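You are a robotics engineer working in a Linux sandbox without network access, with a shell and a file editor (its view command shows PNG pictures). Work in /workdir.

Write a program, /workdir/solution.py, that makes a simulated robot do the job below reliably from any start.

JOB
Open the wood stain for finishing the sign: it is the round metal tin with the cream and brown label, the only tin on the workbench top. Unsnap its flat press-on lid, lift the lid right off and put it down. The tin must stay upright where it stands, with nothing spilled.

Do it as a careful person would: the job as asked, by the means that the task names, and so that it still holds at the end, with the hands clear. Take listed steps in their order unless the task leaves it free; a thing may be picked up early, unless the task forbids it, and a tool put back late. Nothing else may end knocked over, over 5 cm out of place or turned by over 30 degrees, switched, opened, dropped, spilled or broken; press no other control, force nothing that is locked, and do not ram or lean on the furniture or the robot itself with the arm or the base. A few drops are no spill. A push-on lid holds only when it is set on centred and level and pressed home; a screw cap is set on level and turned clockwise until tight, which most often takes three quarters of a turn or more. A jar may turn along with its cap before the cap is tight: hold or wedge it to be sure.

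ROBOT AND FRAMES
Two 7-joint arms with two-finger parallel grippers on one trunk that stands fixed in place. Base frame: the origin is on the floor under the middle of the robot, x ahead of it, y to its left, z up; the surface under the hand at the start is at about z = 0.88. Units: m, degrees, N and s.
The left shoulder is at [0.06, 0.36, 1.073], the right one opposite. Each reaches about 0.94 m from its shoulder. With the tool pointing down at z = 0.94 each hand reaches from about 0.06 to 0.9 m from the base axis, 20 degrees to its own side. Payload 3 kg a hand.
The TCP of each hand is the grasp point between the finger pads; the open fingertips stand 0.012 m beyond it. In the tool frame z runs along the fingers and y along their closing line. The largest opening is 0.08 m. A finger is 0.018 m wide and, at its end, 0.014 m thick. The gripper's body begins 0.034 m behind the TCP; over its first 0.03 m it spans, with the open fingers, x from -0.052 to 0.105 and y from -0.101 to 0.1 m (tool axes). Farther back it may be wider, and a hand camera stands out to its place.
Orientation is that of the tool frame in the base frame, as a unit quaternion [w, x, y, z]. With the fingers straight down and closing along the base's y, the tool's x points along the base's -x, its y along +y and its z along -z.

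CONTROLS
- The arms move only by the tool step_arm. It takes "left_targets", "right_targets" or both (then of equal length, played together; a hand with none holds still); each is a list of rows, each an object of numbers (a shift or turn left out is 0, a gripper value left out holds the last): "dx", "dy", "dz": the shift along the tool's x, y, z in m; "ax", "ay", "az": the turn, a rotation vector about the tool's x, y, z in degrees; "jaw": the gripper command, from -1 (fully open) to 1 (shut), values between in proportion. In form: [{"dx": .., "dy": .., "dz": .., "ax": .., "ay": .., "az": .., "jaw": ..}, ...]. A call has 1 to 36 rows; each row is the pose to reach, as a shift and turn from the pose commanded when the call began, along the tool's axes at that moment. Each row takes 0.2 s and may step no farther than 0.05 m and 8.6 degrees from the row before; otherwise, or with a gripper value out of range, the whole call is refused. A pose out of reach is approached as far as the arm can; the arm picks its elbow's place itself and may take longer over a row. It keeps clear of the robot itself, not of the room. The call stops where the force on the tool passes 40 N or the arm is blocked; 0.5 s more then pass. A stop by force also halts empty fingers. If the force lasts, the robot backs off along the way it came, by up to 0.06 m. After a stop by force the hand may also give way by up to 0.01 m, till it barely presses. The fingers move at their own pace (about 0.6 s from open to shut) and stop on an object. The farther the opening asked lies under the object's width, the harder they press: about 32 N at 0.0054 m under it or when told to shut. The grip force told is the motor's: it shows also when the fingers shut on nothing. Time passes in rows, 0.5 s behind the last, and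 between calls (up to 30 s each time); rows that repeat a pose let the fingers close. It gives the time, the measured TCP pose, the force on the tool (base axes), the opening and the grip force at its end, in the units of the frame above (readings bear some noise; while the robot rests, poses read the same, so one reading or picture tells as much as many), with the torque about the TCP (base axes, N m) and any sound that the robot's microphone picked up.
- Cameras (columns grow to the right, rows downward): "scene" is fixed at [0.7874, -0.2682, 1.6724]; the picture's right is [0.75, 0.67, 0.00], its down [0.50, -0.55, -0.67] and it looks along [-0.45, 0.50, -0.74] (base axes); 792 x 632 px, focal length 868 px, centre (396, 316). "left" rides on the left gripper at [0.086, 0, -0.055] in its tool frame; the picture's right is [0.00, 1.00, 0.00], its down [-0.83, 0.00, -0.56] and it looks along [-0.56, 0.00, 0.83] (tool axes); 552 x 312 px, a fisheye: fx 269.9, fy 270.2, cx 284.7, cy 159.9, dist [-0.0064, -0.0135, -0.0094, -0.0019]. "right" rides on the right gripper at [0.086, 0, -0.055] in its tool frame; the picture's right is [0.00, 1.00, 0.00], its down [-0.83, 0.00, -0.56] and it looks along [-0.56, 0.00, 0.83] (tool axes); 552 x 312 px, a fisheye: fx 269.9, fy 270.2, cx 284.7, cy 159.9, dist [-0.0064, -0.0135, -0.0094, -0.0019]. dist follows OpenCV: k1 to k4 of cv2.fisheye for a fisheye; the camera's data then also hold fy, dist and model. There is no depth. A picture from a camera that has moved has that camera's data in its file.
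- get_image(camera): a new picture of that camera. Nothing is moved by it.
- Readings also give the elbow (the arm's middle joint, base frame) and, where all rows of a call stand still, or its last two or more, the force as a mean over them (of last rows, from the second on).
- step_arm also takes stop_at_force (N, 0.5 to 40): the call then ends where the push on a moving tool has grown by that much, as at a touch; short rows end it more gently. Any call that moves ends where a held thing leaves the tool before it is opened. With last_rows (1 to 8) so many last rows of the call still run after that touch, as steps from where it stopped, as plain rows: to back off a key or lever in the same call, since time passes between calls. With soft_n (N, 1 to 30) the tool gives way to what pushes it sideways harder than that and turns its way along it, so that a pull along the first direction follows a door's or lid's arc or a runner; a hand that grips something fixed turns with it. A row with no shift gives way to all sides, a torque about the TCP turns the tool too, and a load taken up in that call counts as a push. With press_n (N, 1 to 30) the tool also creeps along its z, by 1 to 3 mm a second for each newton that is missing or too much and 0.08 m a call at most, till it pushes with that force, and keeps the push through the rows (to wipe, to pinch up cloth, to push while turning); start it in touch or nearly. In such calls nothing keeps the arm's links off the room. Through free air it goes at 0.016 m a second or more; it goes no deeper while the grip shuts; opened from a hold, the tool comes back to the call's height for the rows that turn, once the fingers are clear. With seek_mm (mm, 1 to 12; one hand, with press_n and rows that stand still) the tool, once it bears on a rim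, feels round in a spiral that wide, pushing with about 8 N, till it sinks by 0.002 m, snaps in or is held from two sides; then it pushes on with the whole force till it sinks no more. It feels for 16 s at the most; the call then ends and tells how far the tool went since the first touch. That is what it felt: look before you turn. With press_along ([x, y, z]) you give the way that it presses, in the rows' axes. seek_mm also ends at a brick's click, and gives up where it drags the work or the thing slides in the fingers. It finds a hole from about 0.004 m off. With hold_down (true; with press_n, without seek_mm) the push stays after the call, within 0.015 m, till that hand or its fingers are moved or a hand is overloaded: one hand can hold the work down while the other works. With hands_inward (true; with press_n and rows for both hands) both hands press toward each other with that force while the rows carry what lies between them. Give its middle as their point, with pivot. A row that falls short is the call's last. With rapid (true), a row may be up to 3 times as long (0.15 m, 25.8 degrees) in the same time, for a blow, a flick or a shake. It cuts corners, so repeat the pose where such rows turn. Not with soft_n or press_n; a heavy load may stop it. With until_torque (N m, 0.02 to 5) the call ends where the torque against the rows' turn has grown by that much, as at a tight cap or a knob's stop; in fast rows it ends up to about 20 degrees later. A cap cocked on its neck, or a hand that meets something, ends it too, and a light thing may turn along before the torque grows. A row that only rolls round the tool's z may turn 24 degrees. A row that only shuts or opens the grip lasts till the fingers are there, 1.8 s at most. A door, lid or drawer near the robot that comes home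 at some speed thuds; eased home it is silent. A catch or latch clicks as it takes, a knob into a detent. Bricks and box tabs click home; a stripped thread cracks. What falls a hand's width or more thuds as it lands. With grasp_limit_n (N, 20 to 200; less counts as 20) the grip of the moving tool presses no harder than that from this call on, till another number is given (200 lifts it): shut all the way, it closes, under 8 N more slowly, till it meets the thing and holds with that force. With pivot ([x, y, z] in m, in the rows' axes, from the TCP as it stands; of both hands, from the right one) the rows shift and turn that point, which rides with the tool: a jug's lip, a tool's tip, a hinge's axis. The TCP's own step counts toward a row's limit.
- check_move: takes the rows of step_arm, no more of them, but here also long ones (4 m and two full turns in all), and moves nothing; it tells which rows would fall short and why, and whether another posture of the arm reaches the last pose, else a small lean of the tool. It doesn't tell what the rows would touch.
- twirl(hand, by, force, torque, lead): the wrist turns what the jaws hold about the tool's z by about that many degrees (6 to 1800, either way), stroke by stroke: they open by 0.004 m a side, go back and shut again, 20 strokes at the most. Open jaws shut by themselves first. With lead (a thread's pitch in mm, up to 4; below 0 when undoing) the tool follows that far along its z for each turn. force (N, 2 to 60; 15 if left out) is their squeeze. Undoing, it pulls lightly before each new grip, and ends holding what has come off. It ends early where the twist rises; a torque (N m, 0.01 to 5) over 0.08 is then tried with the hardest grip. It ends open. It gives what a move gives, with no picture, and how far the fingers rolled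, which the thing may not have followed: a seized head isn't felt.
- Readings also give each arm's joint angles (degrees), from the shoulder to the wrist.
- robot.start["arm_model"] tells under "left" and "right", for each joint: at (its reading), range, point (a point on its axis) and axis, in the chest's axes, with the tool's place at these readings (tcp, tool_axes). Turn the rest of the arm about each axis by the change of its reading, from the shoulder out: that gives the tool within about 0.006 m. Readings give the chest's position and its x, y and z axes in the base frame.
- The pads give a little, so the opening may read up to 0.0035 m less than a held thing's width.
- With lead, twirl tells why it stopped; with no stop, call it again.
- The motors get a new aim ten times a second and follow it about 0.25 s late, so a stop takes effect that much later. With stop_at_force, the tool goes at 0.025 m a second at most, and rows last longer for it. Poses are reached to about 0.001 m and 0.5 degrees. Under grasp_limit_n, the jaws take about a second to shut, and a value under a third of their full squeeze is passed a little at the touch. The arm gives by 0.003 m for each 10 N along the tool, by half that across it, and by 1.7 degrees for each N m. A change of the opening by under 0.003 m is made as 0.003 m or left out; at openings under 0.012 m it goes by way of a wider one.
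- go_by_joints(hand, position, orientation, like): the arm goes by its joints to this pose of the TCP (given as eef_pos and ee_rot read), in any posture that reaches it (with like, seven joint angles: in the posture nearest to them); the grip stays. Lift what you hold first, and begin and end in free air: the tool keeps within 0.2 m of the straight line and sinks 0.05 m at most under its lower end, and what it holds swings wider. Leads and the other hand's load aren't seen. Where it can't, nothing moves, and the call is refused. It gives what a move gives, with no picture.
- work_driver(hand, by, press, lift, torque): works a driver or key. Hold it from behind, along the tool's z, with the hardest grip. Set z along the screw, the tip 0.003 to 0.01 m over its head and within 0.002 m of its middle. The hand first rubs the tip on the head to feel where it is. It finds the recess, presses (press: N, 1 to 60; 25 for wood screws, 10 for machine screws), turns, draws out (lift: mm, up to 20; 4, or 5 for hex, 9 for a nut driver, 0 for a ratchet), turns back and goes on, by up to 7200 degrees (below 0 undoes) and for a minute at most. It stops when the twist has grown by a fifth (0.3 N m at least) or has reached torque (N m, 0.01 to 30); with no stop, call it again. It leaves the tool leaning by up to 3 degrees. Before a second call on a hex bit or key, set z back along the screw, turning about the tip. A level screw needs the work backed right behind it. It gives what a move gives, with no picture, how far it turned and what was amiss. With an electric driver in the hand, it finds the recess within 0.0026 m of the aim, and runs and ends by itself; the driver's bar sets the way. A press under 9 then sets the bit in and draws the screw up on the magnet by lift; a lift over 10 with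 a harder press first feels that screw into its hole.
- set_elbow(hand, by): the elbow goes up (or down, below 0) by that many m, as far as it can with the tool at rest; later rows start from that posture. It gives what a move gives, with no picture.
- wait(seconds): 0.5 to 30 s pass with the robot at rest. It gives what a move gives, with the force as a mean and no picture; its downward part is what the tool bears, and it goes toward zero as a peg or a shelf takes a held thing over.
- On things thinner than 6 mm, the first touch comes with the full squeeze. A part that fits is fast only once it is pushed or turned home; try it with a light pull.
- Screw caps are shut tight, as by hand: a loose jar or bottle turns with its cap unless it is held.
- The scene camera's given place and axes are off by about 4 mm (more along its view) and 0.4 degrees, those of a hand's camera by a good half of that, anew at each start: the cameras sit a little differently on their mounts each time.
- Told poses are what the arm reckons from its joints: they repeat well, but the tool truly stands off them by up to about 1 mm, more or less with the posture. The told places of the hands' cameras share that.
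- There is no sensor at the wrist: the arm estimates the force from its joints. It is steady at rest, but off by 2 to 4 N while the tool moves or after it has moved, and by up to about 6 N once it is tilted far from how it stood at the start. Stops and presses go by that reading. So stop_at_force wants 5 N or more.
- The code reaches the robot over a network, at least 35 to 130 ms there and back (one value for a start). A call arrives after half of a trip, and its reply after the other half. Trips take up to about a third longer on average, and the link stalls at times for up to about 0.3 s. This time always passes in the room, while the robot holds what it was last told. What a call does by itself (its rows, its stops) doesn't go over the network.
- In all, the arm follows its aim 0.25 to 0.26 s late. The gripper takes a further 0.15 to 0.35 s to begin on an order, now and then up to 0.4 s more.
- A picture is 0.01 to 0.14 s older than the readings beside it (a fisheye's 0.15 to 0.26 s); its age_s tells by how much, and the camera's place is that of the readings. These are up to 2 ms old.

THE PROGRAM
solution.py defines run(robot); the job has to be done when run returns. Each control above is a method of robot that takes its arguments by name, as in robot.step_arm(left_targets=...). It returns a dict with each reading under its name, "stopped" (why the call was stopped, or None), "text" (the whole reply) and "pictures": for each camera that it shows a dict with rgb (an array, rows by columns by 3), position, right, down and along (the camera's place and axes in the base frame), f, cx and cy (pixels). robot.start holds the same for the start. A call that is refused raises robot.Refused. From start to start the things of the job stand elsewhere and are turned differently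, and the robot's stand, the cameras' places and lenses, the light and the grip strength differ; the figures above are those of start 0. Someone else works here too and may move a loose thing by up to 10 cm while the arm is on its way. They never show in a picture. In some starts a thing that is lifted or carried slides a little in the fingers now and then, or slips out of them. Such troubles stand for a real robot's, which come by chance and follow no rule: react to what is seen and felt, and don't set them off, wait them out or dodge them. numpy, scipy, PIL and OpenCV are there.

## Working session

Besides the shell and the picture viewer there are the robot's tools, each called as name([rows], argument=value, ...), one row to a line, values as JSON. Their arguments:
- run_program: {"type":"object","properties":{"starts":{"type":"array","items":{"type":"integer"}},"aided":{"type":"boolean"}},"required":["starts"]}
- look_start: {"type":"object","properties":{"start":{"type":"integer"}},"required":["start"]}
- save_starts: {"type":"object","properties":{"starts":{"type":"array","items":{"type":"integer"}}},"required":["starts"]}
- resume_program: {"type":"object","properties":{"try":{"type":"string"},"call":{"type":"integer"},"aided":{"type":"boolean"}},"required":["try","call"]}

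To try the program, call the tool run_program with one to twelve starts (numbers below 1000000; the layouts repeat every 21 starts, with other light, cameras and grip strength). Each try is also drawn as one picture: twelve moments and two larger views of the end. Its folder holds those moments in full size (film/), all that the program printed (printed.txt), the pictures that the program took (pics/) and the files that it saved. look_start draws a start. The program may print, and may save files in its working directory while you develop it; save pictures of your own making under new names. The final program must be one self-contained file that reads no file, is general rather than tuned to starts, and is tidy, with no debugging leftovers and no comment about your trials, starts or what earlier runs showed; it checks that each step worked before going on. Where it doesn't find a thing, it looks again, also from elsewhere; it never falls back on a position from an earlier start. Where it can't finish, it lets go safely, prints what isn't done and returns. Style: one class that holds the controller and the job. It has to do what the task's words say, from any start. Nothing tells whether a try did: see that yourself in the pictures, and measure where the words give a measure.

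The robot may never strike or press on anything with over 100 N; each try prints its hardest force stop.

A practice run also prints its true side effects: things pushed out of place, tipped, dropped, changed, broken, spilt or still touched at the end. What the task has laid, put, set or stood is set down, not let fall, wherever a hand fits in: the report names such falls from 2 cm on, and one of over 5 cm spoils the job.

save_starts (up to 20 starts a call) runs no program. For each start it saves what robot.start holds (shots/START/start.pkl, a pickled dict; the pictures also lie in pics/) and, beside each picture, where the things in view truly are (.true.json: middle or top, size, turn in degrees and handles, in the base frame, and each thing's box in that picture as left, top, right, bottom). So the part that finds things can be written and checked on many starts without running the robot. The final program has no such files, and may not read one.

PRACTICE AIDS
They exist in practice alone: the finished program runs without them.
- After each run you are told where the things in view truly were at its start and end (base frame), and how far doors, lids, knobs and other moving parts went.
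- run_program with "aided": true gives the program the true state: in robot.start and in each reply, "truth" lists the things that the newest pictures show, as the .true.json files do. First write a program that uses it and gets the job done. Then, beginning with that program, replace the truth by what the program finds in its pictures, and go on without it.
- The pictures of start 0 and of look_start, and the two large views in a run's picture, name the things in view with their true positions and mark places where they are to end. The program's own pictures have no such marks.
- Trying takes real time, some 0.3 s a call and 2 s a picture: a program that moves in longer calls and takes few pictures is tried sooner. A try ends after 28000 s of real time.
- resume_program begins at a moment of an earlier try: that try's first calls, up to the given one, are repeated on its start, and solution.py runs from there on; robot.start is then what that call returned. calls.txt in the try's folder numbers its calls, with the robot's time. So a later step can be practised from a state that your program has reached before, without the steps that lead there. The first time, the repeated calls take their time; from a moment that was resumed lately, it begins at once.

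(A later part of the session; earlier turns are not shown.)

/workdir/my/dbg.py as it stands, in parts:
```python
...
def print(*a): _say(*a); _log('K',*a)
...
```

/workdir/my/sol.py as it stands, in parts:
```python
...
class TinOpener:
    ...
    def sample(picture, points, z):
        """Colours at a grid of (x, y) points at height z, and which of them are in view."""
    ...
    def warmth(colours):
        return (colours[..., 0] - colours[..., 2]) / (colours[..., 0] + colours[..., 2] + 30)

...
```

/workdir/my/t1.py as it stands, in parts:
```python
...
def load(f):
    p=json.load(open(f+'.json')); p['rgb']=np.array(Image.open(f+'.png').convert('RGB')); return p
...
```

```bash
cd /workdir && cat -n my/sol.py
```

```text
     1	"""Open the tin of wood stain and lay its lid on the bench.
     2	
     3	The lid is wider than a gripper opens, so the two hands work as one pair of tongs:
     4	the shut fingertips come in from opposite sides as wedges, seat in the seam under the
     5	lid, prise it up, keep it clamped between them and set it down on bare bench.
     6	Lengths are in m, angles in degrees, forces in N.
     7	"""
     8	import cv2
     9	import numpy as np
    10	from scipy.spatial.transform import Rotation
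    11	
    12	HANDS = ("left", "right")
    13	SIDE = {"left": 1, "right": -1}
    14	UP = np.array([0.0, 0.0, 1.0])
    15	
    16	# The robot.
    17	SHOULDER = np.array([0.06, 0.36, 1.073])
    18	ARM_LENGTH = 0.715       # from the shoulder to the wrist, nearly stretched
    19	WRIST_BEHIND = 0.2104    # the wrist lies behind the TCP...
    20	WRIST_ASIDE = 0.088      # ...and off the tool's axis, to any side
    21	TIP_AHEAD = 0.012        # fingertip beyond the TCP
    22	TIP_WIDTH = 0.017        # of the pad, along the tool's x
    23	TIP_THICKNESS = 0.011    # of both pads together, where they bear
    24	NOTCH = 0.0158           # from the fingertip back to where the lid's edge lodges
    25	WEDGE_PITCH = 58.0       # fingers below the level while prising
    26	CARRY_PITCH = 75.0       # steeper, so that the cameras clear the bench
    27	HEEL = TIP_WIDTH * np.cos(np.radians(WEDGE_PITCH))    # how far a wedge's heel lies below its tip
    28	HARDEST_SQUEEZE = 28.0
    29	
    30	# The work.
    31	BENCH_Z = 0.88
    32	TIN_HEIGHT = 0.121       # with its lid
    33	LID_Z = BENCH_Z + TIN_HEIGHT
    34	TIN_RADIUS = 0.053
    35	LID_RADIUS = 0.052
    36	LID_THICKNESS = 0.0035
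    37	DOT_RADIUS = 0.0158      # the orange mark in the middle of the lid
    38	
    39	# The plan of the bench on which things are looked for.
    40	CELL = 0.0025
    41	PLAN = np.stack(np.meshgrid(np.arange(0.25, 1.1, CELL), np.arange(-0.75, 0.75, CELL), indexing="ij"), -1)
    42	
    43	
    44	class Unfinished(Exception):
    45	    """The job can't be taken any further."""
    46	
    47	
    48	class TinOpener:
    49	    def __init__(self, robot):
    50	        self.robot = robot
    51	        self.reading = dict(robot.start)
    52	        self.aim = {hand: self.pose(hand) for hand in HANDS}    # poses last commanded
    53	        self.tongs = None                                       # state of the pair of hands
    54	        self.way_back = []                                      # its states that return a held lid to the tin
    55	        self.tin = None                                         # middle of the tin's top
    56	        self.top = LID_Z                                        # height of the shut lid, refined by touch
    57	        self.z_error = {hand: 0.0 for hand in HANDS}            # of each arm, found by touch
    58	        self.sight_error = np.zeros(3)                          # of the camera that aims
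    59	        self.unsnapped = False
    60	
    61	    # ------------------------------------------------------------------ geometry
    62	
    63	    @staticmethod
    64	    def heading(degrees):
    65	        return np.array([np.cos(np.radians(degrees)), np.sin(np.radians(degrees)), 0.0])
    66	
    67	    @staticmethod
    68	    def stretch(hand, position, rotation):
    69	        """Least distance from the shoulder to the wrist with the tool at this pose."""
    70	        arm = rotation.T @ (position - WRIST_BEHIND * rotation[:, 2] - SHOULDER * [1, SIDE[hand], 1])
    71	        return np.hypot(np.hypot(arm[0], arm[1]) - WRIST_ASIDE, arm[2])
    72	
    73	    def finger_pose(self, hand, point, bearing, pitch, back=0.0, lean=None):
    74	        """Pose of a hand that stands towards `bearing`, camera outward, and has `point` on the upper
    75	        face of its shut fingers, `back` behind their tip. Within the plane of that face it leans
    76	        towards the robot by `lean`, or else as little as brings it within the arm's reach."""
    77	        if lean is None:
    78	            lean = self.lean_needed(hand, point, bearing, pitch, back)
    79	        out, p = self.heading(bearing), np.radians(pitch)
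    80	        face = -out * np.sin(p) + UP * np.cos(p)
    81	        along = Rotation.from_rotvec(face * lean * SIDE[hand], degrees=True).apply(-out * np.cos(p) - UP * np.sin(p))
    82	        corner = TIP_THICKNESS / 2 * np.tan(np.radians(lean))    # a leaning tip leads with one corner
    83	        position = point + (back - TIP_AHEAD - corner) * along - TIP_WIDTH / 2 * face
    84	        return position, np.column_stack([-face, np.cross(face, along), along])
    85	
    86	    def lean_needed(self, hand, *place):
    87	        leans = (30, 20, 10, 0)
    88	        return np.interp(ARM_LENGTH, [self.stretch(hand, *self.finger_pose(hand, *place, a)) for a in leans], leans)
    89	
    90	    def tongs_poses(self, x, y, z, half, pitch=WEDGE_PITCH, axis=0.0, back=0.0):
    91	        """Both hands facing each other across (x, y, z), each `half` away from it."""
    92	        poses = {}
    93	        for hand in HANDS:
    94	            bearing = axis + 90 * SIDE[hand]
    95	            point = np.array([x, y, z + self.z_error[hand]]) + half * self.heading(bearing)
    96	            poses[hand] = self.finger_pose(hand, point, bearing, pitch, back)
    97	        return poses
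    98	
    99	    @staticmethod
   100	    def between(start, goal):
   101	        """Even steps from one {hand: pose} to another, each short enough for a row."""
   102	        shifts = {h: goal[h][0] - start[h][0] for h in goal}
   103	        turns = {h: Rotation.from_matrix(start[h][1].T @ goal[h][1]).as_rotvec() for h in goal}
   104	        count = 1 + int(max(max(np.linalg.norm(shifts[h]) / 0.04, np.degrees(np.linalg.norm(turns[h])) / 7.5)
   105	                            for h in goal))
   106	        return [{h: (start[h][0] + t * shifts[h], start[h][1] @ Rotation.from_rotvec(t * turns[h]).as_matrix())
   107	                 for h in goal} for t in np.arange(1, count + 1) / count]
   108	
   109	    # ------------------------------------------------------------------ arm control
   110	
   111	    def note(self, reply):
   112	        self.reading.update(reply)
   113	        heard = " ".join(line for line in reply["text"].splitlines() if line.startswith("heard"))
   114	        if "pop" in heard or "snap" in heard:
   115	            self.unsnapped = heard.rfind("pop") > heard.rfind("snap")
   116	        return reply
   117	
   118	    def pose(self, hand):
   119	        w, x, y, z = self.reading[hand + "_ee_rot"]
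   120	        return np.array(self.reading[hand + "_eef_pos"], float), Rotation.from_quat([x, y, z, w]).as_matrix()
   121	
   122	    def rows(self, path):
   123	        """Arguments of step_arm or check_move for a list of {hand: pose}, with the fingers shut."""
   124	        targets = {hand + "_targets": [] for hand in HANDS}
   125	        for poses in path:
   126	            for hand, (position, rotation) in poses.items():
   127	                origin, axes = self.aim[hand]
   128	                values = [*axes.T @ (position - origin), *Rotation.from_matrix(axes.T @ rotation).as_rotvec(True)]
   129	                row = dict(zip(("dx", "dy", "dz", "ax", "ay", "az"), map(float, values)), jaw=1)
   130	                targets[hand + "_targets"].append(row)
   131	        return targets
   132	
   133	    def reachable(self, *path):
   134	        return "every row is in reach" in self.robot.check_move(**self.rows(path))["text"]
   135	
   136	    def move(self, *goals):
   137	        """Take both hands through a number of {hand: pose}; False if they didn't get there."""
   138	        path = [poses for start, goal in zip((self.aim, *goals), goals) for poses in self.between(start, goal)]
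   139	        for first in range(0, len(path), 36):
   140	            part = path[first:first + 36]
   141	            strain = {hand: self.aim[hand][0] - self.pose(hand)[0] for hand in HANDS}
   142	            reply = self.note(self.robot.step_arm(**self.rows(part)))
   143	            if reply["stopped"] or "out of reach" in reply["text"]:
   144	                kept = 0 if reply["stopped"] else 1    # arms that only fell short still squeeze as before
   145	                self.aim = {h: (self.pose(h)[0] + kept * strain[h], self.pose(h)[1]) for h in HANDS}
   146	                return False
   147	            self.aim = part[-1]
   148	        return True
   149	
   150	    def place_tongs(self, **state):
   151	        self.tongs = {"pitch": WEDGE_PITCH, "axis": 0.0, "back": 0.0, **state}
   152	        return self.move(self.tongs_poses(**self.tongs))
   153	
   154	    def tongs_path(self, count, ease=False, **change):
   155	        """Poses that change the state of the pair in `count` rows, with the hands in step."""
   156	        old, new = self.tongs, {**self.tongs, **change}
   157	        times = np.arange(1, count + 1) / count
   158	        if ease:
   159	            times = (1 - np.cos(np.pi * times)) / 2
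   160	        return [self.tongs_poses(**{k: old[k] + t * (new[k] - old[k]) for k in old}) for t in [*times, 1.0]]
   161	
   162	    def shift_tongs(self, count, ease=False, **change):
   163	        path = self.tongs_path(count, ease, **change)
   164	        self.tongs = {**self.tongs, **change}
   165	        return self.move(*path)
   166	
   167	    def settle_tongs(self):
   168	        """In free air, take out what the hands miss their poses by."""
   169	        self.aim = {hand: self.pose(hand) for hand in HANDS}
   170	        return self.shift_tongs(1)
   171	
   172	    def misses(self):
   173	        """How far each hand stands off the pose that the state of the pair asks for."""
   174	        asked = self.tongs_poses(**self.tongs)
   175	        return np.array([self.pose(hand)[0] - asked[hand][0] for hand in HANDS])
   176	
   177	    def feel_tongs(self):
   178	        """Measured half opening, height of each hand and squeeze of the pair."""
   179	        miss, across = self.misses(), self.heading(self.tongs["axis"] + 90)
   180	        force = np.subtract(self.reading["left_ft_force"], self.reading["right_ft_force"])
   181	        return self.tongs["half"] + (miss[0] - miss[1]) @ across / 2, self.tongs["z"] + miss[:, 2], force @ across / 2
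   182	
   183	    def holding(self):
   184	        half, _, squeeze = self.feel_tongs()
   185	        return half - self.tongs["half"] > 0.0015 and squeeze > 4
   186	
   187	    # ------------------------------------------------------------------ seeing
   188	
   189	    def picture(self, camera):
   190	        return self.note(self.robot.get_image(camera=camera))["pictures"][camera]
   191	
   192	    @staticmethod
   193	    def sample(picture, points, z):
   194	        """Colours at a grid of (x, y) points at height z, and which of them are in view."""
   195	        rays = np.dstack([points, np.full(points.shape[:2], z)]) - picture["position"]
   196	        x, y, depth = (rays @ np.array(picture[axis]) for axis in ("right", "down", "along"))
   197	        if "fish" in str(picture.get("model")):
   198	            radius = np.hypot(x, y) + 1e-12
   199	            angle = np.arctan2(radius, depth)
   200	            scale = angle * np.polyval([*picture["dist"][::-1], 1], angle ** 2) / radius
   201	            seen = angle < 1.0
   202	        else:
   203	            scale, seen = 1 / np.maximum(depth, 1e-3), depth > 0.01
   204	        u = picture["cx"] + picture["f"] * x * scale
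   205	        v = picture["cy"] + picture.get("fy", picture["f"]) * y * scale
   206	        rows, columns = picture["rgb"].shape[:2]
   207	        seen &= (u >= 0) & (u <= columns - 1) & (v >= 0) & (v <= rows - 1)
   208	        colours = cv2.remap(picture["rgb"].astype(np.float32), u.astype(np.float32), v.astype(np.float32),
   209	                            cv2.INTER_LINEAR)
   210	        return colours, seen
   211	
   212	    @staticmethod
   213	    def warmth(colours):
   214	        return (colours[..., 0] - colours[..., 2]) / (colours[..., 0] + colours[..., 2] + 30)
   215	
   216	    def fit_dot(self, picture, guess, z):
   217	        """Middle of the lid's round orange mark near `guess`, or None if there is no such mark."""
   218	        angles = np.radians(np.arange(0, 360, 10))
   219	        basis = np.column_stack([np.cos(angles), np.sin(angles), np.ones_like(angles)])
   220	        radii = np.linspace(0.004, 0.028, 49)
   221	        middle = np.array(guess, float)
   222	        for _ in range(4):
   223	            colours, seen = self.sample(picture, middle + basis[:, None, :2] * radii[:, None], z)
   224	            inner = np.median(colours[:, :8], axis=(0, 1))
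   225	            outer = np.median(colours[:, -10:], axis=1)
   226	            good = seen.all(1) & (self.warmth(inner) - self.warmth(outer) > 0.08)
   227	            if good.sum() < 24:
   228	                return None
   229	            contrast = inner - outer
   230	            share = np.einsum("ijk,ik->ij", colours - outer[:, None], contrast)
   231	            share /= (contrast ** 2).sum(1, keepdims=True) + 1e-6
   232	            edge = radii[0] + (radii[1] - radii[0]) * (np.clip(3 * share - 1, 0, 1).sum(1) - 0.5)
   233	            used = good
   234	            for _ in range(3):
   235	                circle = np.linalg.lstsq(basis[used], edge[used], rcond=None)[0]
   236	                miss = np.abs(basis @ circle - edge)
   237	                used = good & (miss <= max(0.0006, np.percentile(miss[good], 75)))
   238	            middle += circle[:2]
   239	        if np.mean(good & (miss < 0.001)) < 0.7 or abs(circle[2] - DOT_RADIUS) > 0.002:
   240	            return None
   241	        return np.append(middle, z)
   242	
   243	    def find_lid(self, picture, z):
   244	        """Middle of the lid if the picture shows it lying level at height z, else None."""
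   245	        colours, seen = self.sample(picture, PLAN, z)
   246	        warmth = cv2.GaussianBlur(self.warmth(colours), (0, 0), 1.2)
   247	
   248	        def ring(image, radius, count):
   249	            return [np.roll(image, np.round(self.heading(a)[:2] * radius / CELL).astype(int), (0, 1))
   250	                    for a in np.arange(count) * 360 / count]
   251	
   252	        inner = np.min(ring(np.where(seen, warmth, 0), 0.008, 8), axis=0)
   253	        outer = np.sort(ring(np.where(seen, warmth, 1), 0.027, 12), axis=0)
   254	        score = inner - outer[-2] - 0.5 * np.abs(outer[6])
   255	        for _ in range(5):
   256	            best = PLAN[np.unravel_index(np.argmax(score), score.shape)]
   257	            if score.max() < 0.05:
   258	                break
   259	            middle = self.fit_dot(picture, best, z)
   260	            if middle is not None:
   261	                return middle
< truncated lines 263-349 >
...space(-0.025, 0.025, 11)] * 2), -1)
   349	        colours, seen = self.sample(self.picture("left"), self.tin[:2] + offsets, self.top - LID_THICKNESS)
   350	        return np.mean(seen & (self.warmth(colours) > 0.15) & (colours[..., 1] < 110)) > 0.5
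   351	
   352	    # ------------------------------------------------------------------ finding the work
   353	
   354	    def overlook(self, left_y, right_y, x=0.48):
   355	        """Both hands high above the bench's near side, pointing down; their two pictures."""
   356	        down = np.diag([-1.0, 1.0, -1.0])
   357	        poses = {hand: (np.array([x, y, LID_Z + 0.21]), down) for hand, y in zip(HANDS, (left_y, right_y))}
   358	        self.move(poses, poses)
   359	        return [self.picture(hand) for hand in HANDS]
   360	
   361	    def search_lid(self, z):
   362	        """Look for the lid at height z, from several places."""
   363	        for view in ((0.2, -0.2, 0.48), (0.35, 0.05, 0.6), (-0.05, -0.35, 0.6)):
   364	            for picture in self.overlook(*view) + [self.picture("scene")]:
   365	                lid = self.find_lid(picture, z)
   366	                if lid is not None:
   367	                    return lid
   368	        return None
   369	
   370	    def find_tin(self):
   371	        for camera in ("scene", *HANDS):
   372	            self.tin = self.find_lid(self.robot.start["pictures"][camera], LID_Z)
   373	            if self.tin is not None:
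   374	                return
   375	        self.tin = self.search_lid(LID_Z)
   376	        if self.tin is None:
   377	            raise Unfinished("the tin wasn't found")
   378	
   379	    def lean_at_tin(self):
   380	        return max(self.lean_needed(hand, self.tin, 90 * SIDE[hand], WEDGE_PITCH, 0.0) for hand in HANDS)
   381	
   382	    def hover(self, bearing=90):
   383	        """Both hands above the tin, with the left camera looking at it from `bearing`."""
   384	        poses = {hand: self.finger_pose(hand, self.tin + 0.12 * UP + 0.06 * self.heading(side), side, WEDGE_PITCH,
   385	                                        lean=12 + 1.3 * self.lean_at_tin())
   386	                 for hand, side in zip(HANDS, (bearing, -90))}
   387	        self.move(poses, poses, poses)
   388	
   389	    def sight_lid(self, bearing=90):
   390	        self.hover(bearing)
   391	        return self.find_lid(self.picture("left"), LID_Z)
   392	
   393	    def calibrate_sight(self):
   394	        """Look at the lid from two sides: the camera's error turns with the hand, the lid doesn't."""
   395	        bearings = (140, 90)
   396	        first, second = (Rotation.from_euler("z", b, degrees=True).as_matrix() for b in bearings)
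   397	        for _ in range(5):
   398	            sights = [self.sight_lid(bearing) for bearing in bearings]
   399	            if sights[0] is None or sights[1] is None:
   400	                found = self.search_lid(LID_Z)
   401	                self.tin = self.tin if found is None else found
   402	                continue
   403	            error = np.append(np.linalg.solve((first - second)[:2, :2], (sights[0] - sights[1])[:2]), 0)
   404	            if np.linalg.norm(error) < 0.02 and np.linalg.norm(sights[1] - self.tin) < 0.03:
   405	                self.sight_error = second @ error
   406	                self.tin = sights[1] - self.sight_error
   407	                return
   408	            self.tin = sights[1]
   409	        raise Unfinished("the tin's place couldn't be made sure of")
   410	
   411	    def touch_lid(self):
   412	        """Rest both fingertips on the shut lid to learn its height as each arm reckons it."""
   413	        self.place_tongs(x=self.tin[0], y=self.tin[1], z=self.top + HEEL + 0.03, half=0.031)
   414	        self.shift_tongs(5, z=self.top + HEEL + 0.004)
   415	        self.settle_tongs()
   416	        for depth in np.arange(0.002, 0.0125, 0.0015):
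   417	            self.shift_tongs(2, z=self.top + HEEL - depth)
   418	            heights = self.feel_tongs()[1]
   419	            borne = heights - self.tongs["z"]
   420	            if borne.min() > 0.002 or borne.max() > 0.006:
   421	                break
   422	        self.shift_tongs(4, z=self.top + 0.05, half=0.05)
   423	        if borne.min() <= 0.002 or np.ptp(borne) > 0.004:
   424	            return False
   425	        self.top = heights.mean() - HEEL
   426	        self.z_error = {h: self.z_error[h] + z - heights.mean() for h, z in zip(HANDS, heights)}
   427	        return True
   428	
   429	    def survey_bench(self):
   430	        """A map of the bench that has a place for the lid."""
   431	        for x in (0.48, 0.58):
   432	            bench = self.map_bench(self.overlook(0.35, 0.07, x) + self.overlook(-0.07, -0.35, x))
   433	            if self.rank_spots(*bench):
   434	                return bench
   435	        raise Unfinished("no free place for the lid was found")
   436	
   437	    def locate_lid(self):
   438	        """The exact place of the lid on the tin, following the tin if it has been moved."""
   439	        for _ in range(4):
   440	            lid = self.sight_lid()
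   441	            if lid is None:
   442	                lid = self.search_lid(LID_Z)
   443	                if lid is None:
   444	                    break
   445	            else:
   446	                lid -= self.sight_error
   447	                if np.linalg.norm(lid - self.tin) < 0.025:
   448	                    self.tin = self.tin if self.unsnapped else lid    # a loose lid may lie off centre
   449	                    return lid
   450	            self.tin = lid
   451	        raise Unfinished("the lid isn't seen on the tin, and it hasn't been set down")
   452	
   453	    # ------------------------------------------------------------------ the job
   454	
   455	    def close_in(self, half):
   456	        self.settle_tongs()
   457	        self.shift_tongs(round((self.tongs["half"] - half) / 0.0015), half=half)
   458	
   459	    def straddle(self, x, clear, **state):
   460	        """Lower the fingertips on both sides of the tin to just under its rim; False if they meet something."""
   461	        return (self.place_tongs(x=x, y=self.tin[1], z=self.top + 0.02, half=clear + 0.01, **state)
   462	                and self.shift_tongs(6, z=self.top - 0.0075, half=clear)
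   463	                and self.feel_tongs()[1].max() < self.top - 0.005)
   464	
   465	    def feel_wall(self, axis, clear):
   466	        """Close lightly on the tin along this axis, centre the pair on it and part again; the radius felt."""
   467	        self.shift_tongs(1 + round(abs(axis - self.tongs["axis"]) / 5), axis=axis)
   468	        self.close_in(TIN_RADIUS - 0.0035)
   469	        radius, across = self.feel_tongs()[0], self.heading(axis + 90)
   470	        dx, dy, _ = across * (self.misses().mean(0) @ across)
   471	        self.shift_tongs(3, x=self.tongs["x"] + dx, y=self.tongs["y"] + dy, half=clear)
   472	        return radius
   473	
   474	    def refit_lid(self, lid):
   475	        """Centre a lid that has fallen back and press it home: lying loose, it leaves no seam for the wedges."""
   476	        clear = TIN_RADIUS + 0.008 + np.linalg.norm(lid - self.tin)
   477	        if self.straddle(self.tin[0], clear, pitch=CARRY_PITCH):
   478	            for axis in (0,) if self.lean_at_tin() else (0, 40, -40, 40, 0):
   479	                self.feel_wall(axis, clear)
   480	            self.tin[:2] = self.tongs["x"], self.tongs["y"]
   481	            self.shift_tongs(4, z=self.top + 0.03)
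   482	            self.shift_tongs(6, half=0.012, pitch=WEDGE_PITCH)
   483	            self.shift_tongs(10, z=self.top + HEEL - 0.008)
   484	        self.shift_tongs(4, z=self.top + 0.05)
   485	
   486	    def seat_wedges(self, lid):
   487	        """Bring the fingertips into the seam between lid and tin; True if both are felt to sit there."""
   488	        top, lean = self.top, self.lean_at_tin()
   489	        clear = TIN_RADIUS + 0.007 + abs(lid[1] - self.tin[1])
   490	        if not self.straddle(lid[0] + 0.0002 * lean, clear):
   491	            return False
   492	        # The tin isn't quite round, and the wedges are steadiest where it is narrowest.
   493	        axes = (0.0,) if lean else (0.0, -np.copysign(11, self.tin[1]))
   494	        radius, axis = min((self.feel_wall(axis, clear), axis) for axis in axes)
   495	        if abs(radius - TIN_RADIUS) > 0.004:
   496	            return False
   497	        self.shift_tongs(4, z=top - 0.003, axis=axis)
   498	        self.close_in(LID_RADIUS - 0.0025)
   499	        self.shift_tongs(2, z=top - 0.005)
   500	        self.shift_tongs(2, z=top - 0.0047, half=LID_RADIUS - 0.005)
   501	        return self.feel_tongs()[1].max() < top - 0.002 or self.wedged()
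   502	
   503	    def wedged(self):
   504	        return self.feel_tongs()[0] < LID_RADIUS - 0.0025
   505	
   506	    def drive_wedges(self):
   507	        """Squeeze, and if need be work the wedges to and fro, till the lid rides up on them."""
   508	        z = self.top - 0.004 - 0.0003 * self.lean_at_tin()
   509	        for overlap in np.arange(0.006, 0.025, 0.002):
   510	            went = self.shift_tongs(1, z=z, half=LID_RADIUS - overlap)
   511	            if not went or self.wedged() or self.feel_tongs()[2] > HARDEST_SQUEEZE:
   512	                break
   513	        axis = self.tongs["axis"]
   514	        for twist in (5, -5, 5, 0):
   515	            if went and not self.wedged():
   516	                went = self.shift_tongs(4, axis=axis + twist)
   517	        self.shift_tongs(3, z=self.top - 0.002, half=LID_RADIUS - 0.014)
   518	        return self.wedged()
   519	
   520	    def lift_lid(self):
   521	        """True if the lid comes up between the hands and leaves the tin open."""
   522	        below = {**self.tongs, "z": self.top - 0.001}
   523	        self.shift_tongs(10, ease=True, z=self.top + 0.05, x=self.tongs["x"] - 0.0055 * self.lean_at_tin())
   524	        held, uncovered = self.holding(), self.stain_shows()
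   525	        self.way_back = [below] if held or uncovered else []
   526	        return held and uncovered
   527	
   528	    def set_down(self, spots):
   529	        """Carry the lid to the best of the spots that will do; True once it is let go there."""
   530	        wedge, carry = np.radians(WEDGE_PITCH), np.radians(CARRY_PITCH)
   531	        self.way_back.append(self.tongs)
   532	        half, high = self.tongs["half"] + NOTCH * np.cos(wedge), self.tongs["z"] + NOTCH * np.sin(wedge)
   533	        low = self.top - TIN_HEIGHT + NOTCH * np.sin(carry) + TIP_WIDTH * np.cos(carry)
   534	        for _ in range(12):
   535	            if not spots:
   536	                break
   537	            x, y, axis = spots[0]
   538	            over = dict(x=x, y=y, z=high, half=half, pitch=CARRY_PITCH, axis=axis, back=NOTCH)
   539	            will_do = self.reachable(*self.tongs_path(12, **over), self.tongs_poses(**{**over, "z": low}))
   540	            if will_do:
   541	                self.carry(over)
   542	                if not self.holding():
   543	                    return False
   544	                will_do = self.reachable(*self.tongs_path(12, ease=True, z=low))    # from the posture now taken
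   545	            if not will_do:
   546	                spots = [s for s in spots if s[2] != axis or np.hypot(s[0] - x, s[1] - y) > 0.025]
   547	                continue
   548	            if self.lower_lid(low):
   549	                self.way_back = []
   550	                self.shift_tongs(3, z=low - 0.0005, half=LID_RADIUS - 0.001)
   551	                self.shift_tongs(18, half=LID_RADIUS + 0.006)    # the lid slides down the fingers
   552	                self.shift_tongs(3, z=low + 0.003, half=LID_RADIUS + 0.011)
   553	                self.shift_tongs(8, z=high)
   554	                return True
   555	            self.shift_tongs(12, ease=True, z=high)
   556	            spots = [s for s in spots if np.hypot(s[0] - x, s[1] - y) > 0.05]
   557	        raise Unfinished("the lid couldn't be put down anywhere")
   558	
   559	    def carry(self, state):
   560	        way = np.linalg.norm([state[k] - self.tongs[k] for k in "xyz"]) + abs(state["axis"] - self.tongs["axis"]) / 250
   561	        return self.shift_tongs(int(way / 0.016) + 6, ease=True, **state)
   562	
   563	    def lower_lid(self, z):
   564	        """Take the lid down to the bench; False if something is felt in the way."""
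   565	        for count, gap in ((12, 0.02), (3, 0.01), (3, 0.001)):
   566	            went = self.shift_tongs(count, ease=count > 3, z=z + gap)
   567	            if not went or self.feel_tongs()[1].mean() - self.tongs["z"] > 0.003:
   568	                return False
   569	        return True
   570	
   571	    def let_go(self):
   572	        """Bring the hands back down to the tin if they may have the lid, then part and raise them."""
   573	        while self.way_back:
   574	            self.carry(self.way_back.pop())
   575	        if self.tongs["half"] < LID_RADIUS:
   576	            self.shift_tongs(14, half=LID_RADIUS + 0.008)
   577	        self.shift_tongs(4, z=self.top + 0.06, half=LID_RADIUS + 0.02)
   578	
   579	    def check_result(self):
   580	        z = self.top - TIN_HEIGHT + LID_THICKNESS
   581	        lid_lies = (any(self.find_lid(self.picture(hand), z) is not None for hand in HANDS)
   582	                    or self.search_lid(z) is not None)
   583	        self.hover()
   584	        if not lid_lies:
   585	            raise Unfinished("the lid isn't seen lying on the bench")
   586	        if not self.stain_shows():
   587	            raise Unfinished("the open tin isn't seen in its place")
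   588	
   589	    def open_tin(self):
   590	        self.find_tin()
   591	        for _ in range(3):
   592	            self.calibrate_sight()
   593	            if self.touch_lid():
   594	                break
   595	        else:
   596	            raise Unfinished("the lid couldn't be felt")
   597	        bench = self.survey_bench()
   598	        for _ in range(6):
   599	            if self.unsnapped:
   600	                self.refit_lid(self.locate_lid())
   601	            if (self.seat_wedges(self.locate_lid()) and self.drive_wedges() and self.lift_lid()
   602	                    and self.set_down(self.rank_spots(*bench))):
   603	                return self.check_result()
   604	            self.let_go()
   605	        raise Unfinished("the lid couldn't be lifted off")
   606	
   607	    def run(self):
   608	        try:
   609	            self.open_tin()
   610	            print("Done: the tin stands open and its lid lies on the bench.")
   611	        except (Unfinished, self.robot.Refused) as reason:
   612	            print("Not done:", reason)
   613	            if self.way_back:
   614	                self.let_go()
   615	
   616	
   617	def run(robot):
   618	    TinOpener(robot).run()
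```

```bash
cd /workdir && cat my/dbg.py; echo ------; cat my/g3.py; echo ------; cat my/k.sh; ls runs | tail -20
```

```text
# ---- practice instrumentation
np.set_printoptions(precision=1, suppress=True, linewidth=200)
_T={}
_say=print
def _log(*a):
    with open('log.txt','a') as f: _say(*a,file=f)
def print(*a): _say(*a); _log('K',*a)
def _wrap(name,after):
    f=getattr(TinOpener,name)
    def g(self,*a,**k):
        r=f(self,*a,**k); after(self,r,a,k); return r
    setattr(TinOpener,name,g)
def _note(s,r,a,k):
    t=r.get('truth') or []
    if isinstance(t,dict): t=t.get('things',[])
    for x in t: _T[x['name']]=x
    if r.get('stopped'): _log('STOP',r['stopped'][:80])
    for l in r['text'].splitlines():
        if not l.startswith(('time','left_','right_','chest')) and 'pictures' not in r or 'short' in l or 'heard' in l: _log('   txt',l[:200])
_wrap('note',_note)
def _err(p): return (np.array(p[:2])-_T['lid']['centre'][:2])*1000 if 'lid' in _T and p is not None else ''
def _lid():
    if 'lid' not in _T: return ''
    l=_T['lid']; t=_T.get('wood stain tin',l); return f"lid-tin {np.round((np.array(l['centre'])-t['centre'])*1000-[0,0,61])} tilt {l['tilt']} tin {t['centre'][:2]}"
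_wrap('calibrate_sight',lambda s,r,a,k:_log('K cal',_err(s.tin),'lean%.0f'%s.lean_at_tin()) if s.lean_at_tin() else _log('cal',_err(s.tin),'bias',s.sight_error[:2]*1000))
_wrap('locate_lid',lambda s,r,a,k:(_log('K loc',_err(r),_lid() if s.unsnapped else '')))
_wrap('touch_lid',lambda s,r,a,k:_log('K touch',r,'%.1f'%(s.top*1000)))
_wrap('seat_wedges',lambda s,r,a,k:_log('K seat',r,s.tongs['axis']))
_wrap('drive_wedges',lambda s,r,a,k:_log('K drive',r,'P' if s.unsnapped else '','h%.1f'%(s.feel_tongs()[0]*1000)))
_wrap('lift_lid',lambda s,r,a,k:_log('K lift',r,_lid()))
_wrap('set_down',lambda s,r,a,k:_log('K down',r,np.array([s.tongs[q] for q in 'xy'])*1000,s.tongs['axis']))
def _st(s,r,a,k):
    h,z,H=s.feel_tongs(); _log('  cmd h%.1f z%.1f a%.0f | h%.1f z%s H%.0f %s'%(s.tongs['half']*1000,(s.tongs['z']-s.top)*1000,s.tongs['axis'],h*1000,(z-s.top)*1000,H,'P' if s.unsnapped else ''))
_wrap('shift_tongs',_st)
def _spots(s,r,a,k):
    bare,tall=a; v=np.zeros(bare.shape+(3,),np.uint8); v[bare]=200; v[tall]=(0,0,255)
    if r: cv2.circle(v,tuple(int(q) for q in ((np.array(r[0][:2])-PLAN[0,0])/CELL)[::-1]),21,(0,160,0),1)
    cv2.imwrite('map.png',v[::-1,::-1])
_wrap('rank_spots',_spots)
_wrap('feel_wall',lambda s,r,a,k:_log('W r%.0f=%.1f'%(a[0],r*1000)))
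------

# ---- experiment: forced fall-backs
OFFS=[(0.003,0.012),(-0.009,-0.008),(0.01,-0.003)]
_ll=TinOpener.lift_lid
def lift_lid(s):
    if not OFFS: return _ll(s)
    dx,dy=OFFS.pop(0)
    s.shift_tongs(5,z=s.top+0.003,x=s.tongs['x']+dx*(0.5 if s.lean_at_tin() else 1),y=s.tongs['y']+dy); held=s.holding()
    s.shift_tongs(12,half=0.058); s.shift_tongs(3,z=s.top+0.03); s.picture('left'); _log('K DROP',held,_lid()[:22])
    return False
TinOpener.lift_lid=lift_lid
def _rf(s,r,a,k): s.picture('left'); _log('K refit',not s.unsnapped,_lid()[8:22])
_wrap('refit_lid',_rf)
------
#!/bin/bash
# key lines of the last batch
n=${2:-$(ls runs | sort | tail -1 | cut -d_ -f1)}
for d in $(ls -d runs/${n}_* | sort -V); do echo -n "${d#runs/}: "; grep -h -E "${1:-^K|STOP}" $(find $d -name log.txt) | sed 's/^K //' | tr '\n' ';'; echo; done
039_start122
039_start17
039_start59
040_start101
040_start17
040_start38
040_start59
040_start80
041_start17
041_start38
041_start59
042_start17
042_start38
042_start59
043_start13
043_start14
043_start17
044_start13
044_start16
044_start17
```

```bash
cd /workdir && sed -n 260,352p my/sol.py; ls runs/044_start13 runs/044_start13/pics | head -80; cat my/t4.py
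```

```text
            if middle is not None:
                return middle
            score[np.linalg.norm(PLAN - best, axis=-1) < 0.025] = -1
        return None

    @staticmethod
    def disc(radius):
        size = 2 * round(radius / CELL) + 1
        return cv2.getStructuringElement(cv2.MORPH_ELLIPSE, (size, size))

    def bench_view(self, picture):
        """One picture laid onto the bench: log colours relative to the bare wood, cells
        that are plainly something else, cells that are pale (paper, or only glare), cells seen."""
        bench = self.top - TIN_HEIGHT
        colours, seen = self.sample(picture, PLAN, bench + 0.003)
        eye = np.array(picture["position"])
        height = eye[2] - bench
        seen &= np.linalg.norm(PLAN - eye[:2], axis=-1) < 2.2 * height
        for rise in np.linspace(0, TIN_HEIGHT, 12):
            spread = height / max(height - rise, 0.02)
            shadow = eye[:2] + (self.tin[:2] - eye[:2]) * spread
            seen &= np.linalg.norm(PLAN - shadow, axis=-1) > (TIN_RADIUS + 0.009) * spread
        seen = cv2.erode(seen.astype(np.uint8), self.disc(0.005)) > 0
        log = np.log(cv2.GaussianBlur(colours, (0, 0), 0.8) + 8)
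        wood = seen & (log[..., 0] - log[..., 2] > 0.15) & (colours[..., 1] < 235)
        if wood.sum() < 500:
            return log * 0, seen & False, seen | True, seen & False
        wood &= log.mean(-1) > np.percentile(log.mean(-1)[wood], 95) - 0.45
        log -= np.median(log[wood], axis=0)
        light, red = log.mean(-1), log[..., 0] - log[..., 1]
        yellow = cv2.GaussianBlur(log[..., 1] - log[..., 2], (0, 0), 1)
        lines = cv2.morphologyEx(log[..., 1], cv2.MORPH_BLACKHAT, self.disc(0.0125))
        marked = ((yellow > 0.095) | (red > 0.1) | (lines > 0.18) | (np.hypot(*np.gradient(light)) > 0.07)
                  | (light < -0.55) | ((yellow < -0.1) & (light < -0.15)))
        return log, marked & seen, (yellow < -0.14) | ~seen, seen

    def map_bench(self, pictures):
        """Cells of bare bench, and cells where something tall may stand."""
        log, marked, pale, seen = map(np.array, zip(*map(self.bench_view, pictures)))
        busy = cv2.morphologyEx((marked.any(0) | pale.all(0)).astype(np.uint8), cv2.MORPH_CLOSE, self.disc(0.005))
        regions = cv2.connectedComponents(1 - busy, connectivity=4)[1]
        woody = (busy == 0) & (seen & (np.abs(log).max(-1) < 0.15)).any(0)
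        if not woody.any():
            return woody, woody
        bare = regions == np.argmax(np.bincount(regions[woody]))
        outline = cv2.convexHull(cv2.findNonZero(bare.astype(np.uint8)))
        dark = (seen & (log.min(-1) < -0.5)).any(0) & (cv2.fillConvexPoly(busy * 0, outline, 1) > 0)
        spread = np.where(seen[..., None], log, -9).max(0) - np.where(seen[..., None], log, 9).min(0)
        shifting = (spread.max(-1) > 0.35) | (seen.sum(0) < 2)
        tall = cv2.morphologyEx((dark & shifting).astype(np.uint8), cv2.MORPH_OPEN, self.disc(0.0075))
        return bare, (cv2.dilate(tall, self.disc(0.035)) > 0) & dark

    def rank_spots(self, bare, tall):
        """Places (x, y, axis of the pair) where the lid and both hands fit, best first."""
        room, headroom = (cv2.distanceTransform(m.astype(np.uint8), cv2.DIST_L2, 5) * CELL for m in (bare, ~tall))

        def least(field, points):
            cells = np.clip(np.round((points - PLAN[0, 0]) / CELL).astype(int), 0, np.array(field.shape) - 1)
            return field[cells[..., 0], cells[..., 1]].min(1)

        def lack(have, want):
            return np.maximum(1 - have / want, 0) ** 2

        # Outlines of the hands and of the fingertips, along and across the pair's axis.
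        hand = [(r, t) for r in np.linspace(0.02, 0.125, 5) for t in np.linspace(-0.1, 0.1, 9)]
        hand += [(r, t) for r in (0.145, 0.17, 0.19) for t in (-0.035, 0, 0.035)]
        hands = np.vstack([hand, np.negative(hand)])
        tips = np.array([(r, t) for r in (-0.075, 0.075) for t in (-0.014, 0.014)])

        fits = room[::2, ::2] > LID_RADIUS - 0.004
        places, margin = PLAN[::2, ::2][fits], room[::2, ::2][fits] - LID_RADIUS
        ranked = []
        for axis in range(-60, 61, 15):
            basis = np.array([self.heading(axis + 90)[:2], self.heading(axis)[:2]])
            outline = places[:, None] + hands @ basis
            to_tin = np.linalg.norm(outline - self.tin[:2], axis=-1).min(1) - TIN_RADIUS
            stretch = np.max([np.linalg.norm(places + SIDE[h] * 0.115 * basis[0] - SHOULDER[:2] * [1, SIDE[h]], axis=1)
                              for h in HANDS], axis=0)
            cost = (4 * lack(margin, 0.025) + 10 * lack(least(headroom, outline), 0.035) + 8 * lack(to_tin, 0.05)
                    + 2 * lack(least(room, places[:, None] + tips @ basis), 0.012) + (axis / 60) ** 2
                    + (np.maximum(places[:, 0] - 0.6, 0) / 0.07) ** 2
                    + np.linalg.norm(places - self.tin[:2], axis=1) / 0.3)
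            usable = (to_tin > 0.025) & (stretch < 0.775)
            ranked += [(c, *place, axis) for c, place in zip(cost[usable], places[usable])]
        return [spot[1:] for spot in sorted(ranked)]

    def stain_shows(self):
        """Whether the left camera sees the dark brown stain where the tin's mouth should be."""
        offsets = np.stack(np.meshgrid(*[np.linspace(-0.025, 0.025, 11)] * 2), -1)
        colours, seen = self.sample(self.picture("left"), self.tin[:2] + offsets, self.top - LID_THICKNESS)
        return np.mean(seen & (self.warmth(colours) > 0.15) & (colours[..., 1] < 110)) > 0.5

    # ------------------------------------------------------------------ finding the work
runs/044_start13:
calls.txt
film
film.png
log.txt
map.png
pics
printed.txt
solution.py

runs/044_start13/pics:
000_left.json
000_left.png
000_right.json
000_right.png
000_scene.json
000_scene.png
002_left.json
002_left.png
005_left.json
005_left.png
014_left.json
014_left.png
015_right.json
015_right.png
017_left.json
017_left.png
018_right.json
018_right.png
021_left.json
021_left.png
051_left.json
051_left.png
054_left.json
054_left.png
090_left.json
090_left.png
092_left.json
092_left.png
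120_left.json
120_left.png
124_left.json
124_left.png
156_left.json
156_left.png
158_left.json
158_left.png
184_left.json
184_left.png
187_left.json
187_left.png
217_left.json
217_left.png
219_left.json
219_left.png
243_left.json
243_left.png
255_left.json
255_left.png
257_left.json
257_left.png
import sys,glob,json,os; sys.path.insert(0,'my')
import numpy as np,cv2
from sol import TinOpener as T
res={'open':[], 'shut':[], 'lift':[]}
g=np.stack(np.meshgrid(*[np.linspace(-0.025, 0.025, 11)] * 2), -1)
for f in sorted(glob.glob('runs/0[2-4]*/pics/*left.true.json')):
    d=json.load(open(f)); th={t['name']:t for t in (d['things'] if isinstance(d,dict) else d)}
    if 'wood stain tin' not in th or 'lid' not in th: continue
    c=np.array(th['wood stain tin']['centre']); l=np.array(th['lid']['centre'])
    p=json.load(open(f.replace('.true.json','.json')))
    e=np.array(p['position'])
    if np.linalg.norm(e[:2]-c[:2])>0.24 or not 1.04<e[2]<1.16: continue
    p['rgb']=cv2.imread(f.replace('.true.json','.png'))[...,::-1]
    col,seen=T.sample(p,c[:2]+g,0.9975); w=T.warmth(col)
    k='shut' if np.linalg.norm(l-c-[0,0,0.061])<0.016 and th['lid']['tilt']<3 else 'lift' if l[2]>1.05 else 'open' if l[2]<0.9 else None
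    if k: res[k].append((np.median(np.where(seen,w,0)),np.median(col[...,1]),f[5:-15]))
for k,v in res.items():
    v.sort(); print(k,len(v),[(round(a,2),int(b)) for a,b,_ in v[:4]+v[-4:]])
```

```bash
cd /workdir && cat > my/t4.py <<'E'
import sys,glob,json,os,re; sys.path.insert(0,'my')
import numpy as np,cv2
from sol import TinOpener as T
g=np.stack(np.meshgrid(*[np.linspace(-0.025, 0.025, 11)] * 2), -1)
out=[]
for d in sorted(glob.glob('runs/0[1-4]*')):
    if not os.path.exists(d+'/log.txt'): continue
    m=re.findall(r'tin \[([-\d. ,e]+)\]',open(d+'/log.txt').read())
    if not m: continue
    c=np.array([float(x) for x in m[0].replace(',',' ').split()])
    for f in sorted(glob.glob(d+'/pics/*left.json')):
        p=json.load(open(f)); e=np.array(p['position'])
        if np.linalg.norm(e[:2]-c[:2])>0.24 or not 1.04<e[2]<1.2: continue
        p['rgb']=cv2.imread(f.replace('.json','.png'))[...,::-1]
        col,seen=T.sample(p,c[:2]+g,0.9975); w=T.warmth(col)
        out.append((np.median(np.where(seen,w,0)),np.median(col[...,1]),seen.mean(),e[2],f))
out.sort()
print(len(out))
print(np.histogram([o[0] for o in out],np.arange(-0.2,0.8,0.04)))
for o in out:
    if 0.12<o[0]<0.36: print(np.round(o[:4],2),o[4])
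E
python3 my/t4.py
```

```text
0
(array([0, 0, 0, 0, 0, 0, 0, 0, 0, 0, 0, 0, 0, 0, 0, 0, 0, 0, 0, 0, 0, 0,
       0, 0]), array([-2.00000000e-01, -1.60000000e-01, -1.20000000e-01, -8.00000000e-02,
       -4.00000000e-02,  2.77555756e-17,  4.00000000e-02,  8.00000000e-02,
        1.20000000e-01,  1.60000000e-01,  2.00000000e-01,  2.40000000e-01,
        2.80000000e-01,  3.20000000e-01,  3.60000000e-01,  4.00000000e-01,
        4.40000000e-01,  4.80000000e-01,  5.20000000e-01,  5.60000000e-01,
        6.00000000e-01,  6.40000000e-01,  6.80000000e-01,  7.20000000e-01,
        7.60000000e-01]))
```

```bash
cd /workdir && grep -h "K lift" runs/04*/log.txt | head -5; cat runs/044_start13/pics/243_left.json | head -c 900; echo; head -c 600 runs/044_start13/printed.txt; tail -5 runs/044_start13/calls.txt; find runs/044_start13 -name log.txt
```

```text
K lift False lid-tin [-133.   -5. -117.] tilt 180 tin [0.866, 0.008]
K lift False lid-tin [ -5. -14.   0.] tilt 0 tin [0.866, 0.012]
K lift False lid-tin [-36.  10.   0.] tilt 0 tin [0.863, 0.015]
K lift False lid-tin [ 0. 10.  0.] tilt 0 tin [0.865, 0.01]
K lift False lid-tin [-29.   0.   0.] tilt 0 tin [0.864, 0.01]
{"position": [0.6075, 0.1537, 1.059], "right": [1.0, 0.0048, 0.003], "down": [-0.0009, -0.401, 0.9161], "along": [0.0056, -0.9161, -0.401], "f": 269.9, "cx": 284.7, "cy": 159.9, "fy": 270.2, "dist": [-0.0064, -0.0135, -0.0094, -0.0019], "model": "fisheye", "age_s": 0.249}
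Not done: the open tin isn't seen in its place
215 366.0 s step_arm
216 368.4 s step_arm
217 368.4 s get_image
218 371.3 s step_arm
219 371.4 s get_image
runs/044_start13/log.txt
```

```bash
cd /workdir && sed -i "s/r'tin \\\\\[/r' tin \\\\[/" my/t4.py && grep findall my/t4.py && python3 my/t4.py
```

```text
    m=re.findall(r' tin \[([-\d. ,e]+)\]',open(d+'/log.txt').read())
396
(array([  0,   0,   0,   0,   7,  13, 179,  76,  38,   0,   0,   0,   0,
        13,  27,  18,  20,   5,   0,   0,   0,   0,   0,   0]), array([-2.00000000e-01, -1.60000000e-01, -1.20000000e-01, -8.00000000e-02,
       -4.00000000e-02,  2.77555756e-17,  4.00000000e-02,  8.00000000e-02,
        1.20000000e-01,  1.60000000e-01,  2.00000000e-01,  2.40000000e-01,
        2.80000000e-01,  3.20000000e-01,  3.60000000e-01,  4.00000000e-01,
        4.40000000e-01,  4.80000000e-01,  5.20000000e-01,  5.60000000e-01,
        6.00000000e-01,  6.40000000e-01,  6.80000000e-01,  7.20000000e-01,
        7.60000000e-01]))
[  0.12 117.08   1.     1.06] runs/033_start9/pics/026_left.json
[  0.12 106.68   1.     1.11] runs/041_start59/pics/005_left.json
[  0.12 108.31   1.     1.12] runs/036_start59/pics/094_left.json
[  0.12 105.     1.     1.11] runs/040_start59/pics/005_left.json
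[  0.12 109.     1.     1.12] runs/036_start59/pics/103_left.json
[  0.12 117.34   1.     1.12] runs/036_start59/pics/099_left.json
[  0.12 112.51   1.     1.12] runs/036_start59/pics/089_left.json
[  0.12 104.56   1.     1.12] runs/037_start59/pics/012_left.json
[  0.12 108.31   1.     1.11] runs/040_start59/pics/021_left.json
[  0.12 103.81   1.     1.12] runs/036_start59/pics/012_left.json
[  0.12 112.57   1.     1.12] runs/037_start59/pics/032_left.json
[  0.12 108.47   1.     1.12] runs/036_start59/pics/036_left.json
[  0.13 104.96   1.     1.11] runs/039_start59/pics/005_left.json
[  0.13 112.99   1.     1.11] runs/039_start59/pics/013_left.json
[  0.13 106.     1.     1.12] runs/042_start59/pics/005_left.json
[  0.13 116.07   1.     1.05] runs/042_start59/pics/040_left.json
[ 0.13 98.98  1.    1.05] runs/042_start59/pics/035_left.json
[ 0.13 97.16  1.    1.06] runs/041_start59/pics/122_left.json
[  0.13 112.69   1.     1.04] runs/041_start59/pics/032_left.json
[  0.13 101.98   1.     1.06] runs/041_start59/pics/012_left.json
[  0.13 115.77   1.     1.06] runs/041_start59/pics/099_left.json
[  0.13 105.     1.     1.06] runs/041_start59/pics/075_left.json
[  0.13 111.31   1.     1.05] runs/041_start59/pics/143_left.json
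[ 0.13 99.34  1.    1.05] runs/042_start59/pics/138_left.json
[  0.13 104.46   1.     1.05] runs/042_start59/pics/109_left.json
[ 0.13 95.37  1.    1.06] runs/042_start59/pics/012_left.json
[ 0.14 98.15  1.    1.05] runs/042_start59/pics/080_left.json
[ 0.14 97.31  1.    1.06] runs/038_start59/pics/067_left.json
[  0.14 104.24   1.     1.06] runs/038_start59/pics/066_left.json
[ 0.14 97.16  1.    1.05] runs/041_start59/pics/051_left.json
[ 0.15 83.11  1.    1.05] runs/042_start59/pics/052_left.json
[ 0.15 83.19  1.    1.05] runs/042_start59/pics/046_left.json
[ 0.15 76.41  1.    1.05] runs/042_start59/pics/120_left.json
[ 0.15 83.08  1.    1.05] runs/042_start59/pics/086_left.json
[ 0.15 94.72  1.    1.05] runs/041_start59/pics/161_left.json
[ 0.15 77.84  1.    1.05] runs/042_start59/pics/058_left.json
[ 0.15 88.56  1.    1.05] runs/041_start59/pics/199_left.json
[ 0.15 96.36  1.    1.05] runs/041_start59/pics/180_left.json
[ 0.34 38.27  1.    1.06] runs/028_start53/pics/036_left.json
[ 0.34 70.74  1.    1.05] runs/043_start13/pics/232_left.json
[ 0.34 29.88  1.    1.06] runs/028_start43/pics/035_left.json
[ 0.34 35.31  1.    1.06] runs/032_start10/pics/024_left.json
[ 0.35 27.42  1.    1.06] runs/036_start38/pics/065_left.json
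[ 0.35 28.89  1.    1.06] runs/034_start38/pics/028_left.json
[ 0.35 25.36  1.    1.06] runs/035_start7/pics/040_left.json
[ 0.35 49.58  1.    1.06] runs/035_start17/pics/167_left.json
[ 0.36 34.16  1.    1.06] runs/028_start49/pics/036_left.json
[ 0.36 32.76  1.    1.06] runs/028_start46/pics/036_left.json
[ 0.36 35.16  1.    1.06] runs/035_start19/pics/041_left.json
[ 0.36 33.    1.    1.06] runs/035_start20/pics/039_left.json
[ 0.36 29.94  1.    1.06] runs/035_start18/pics/039_left.json
```

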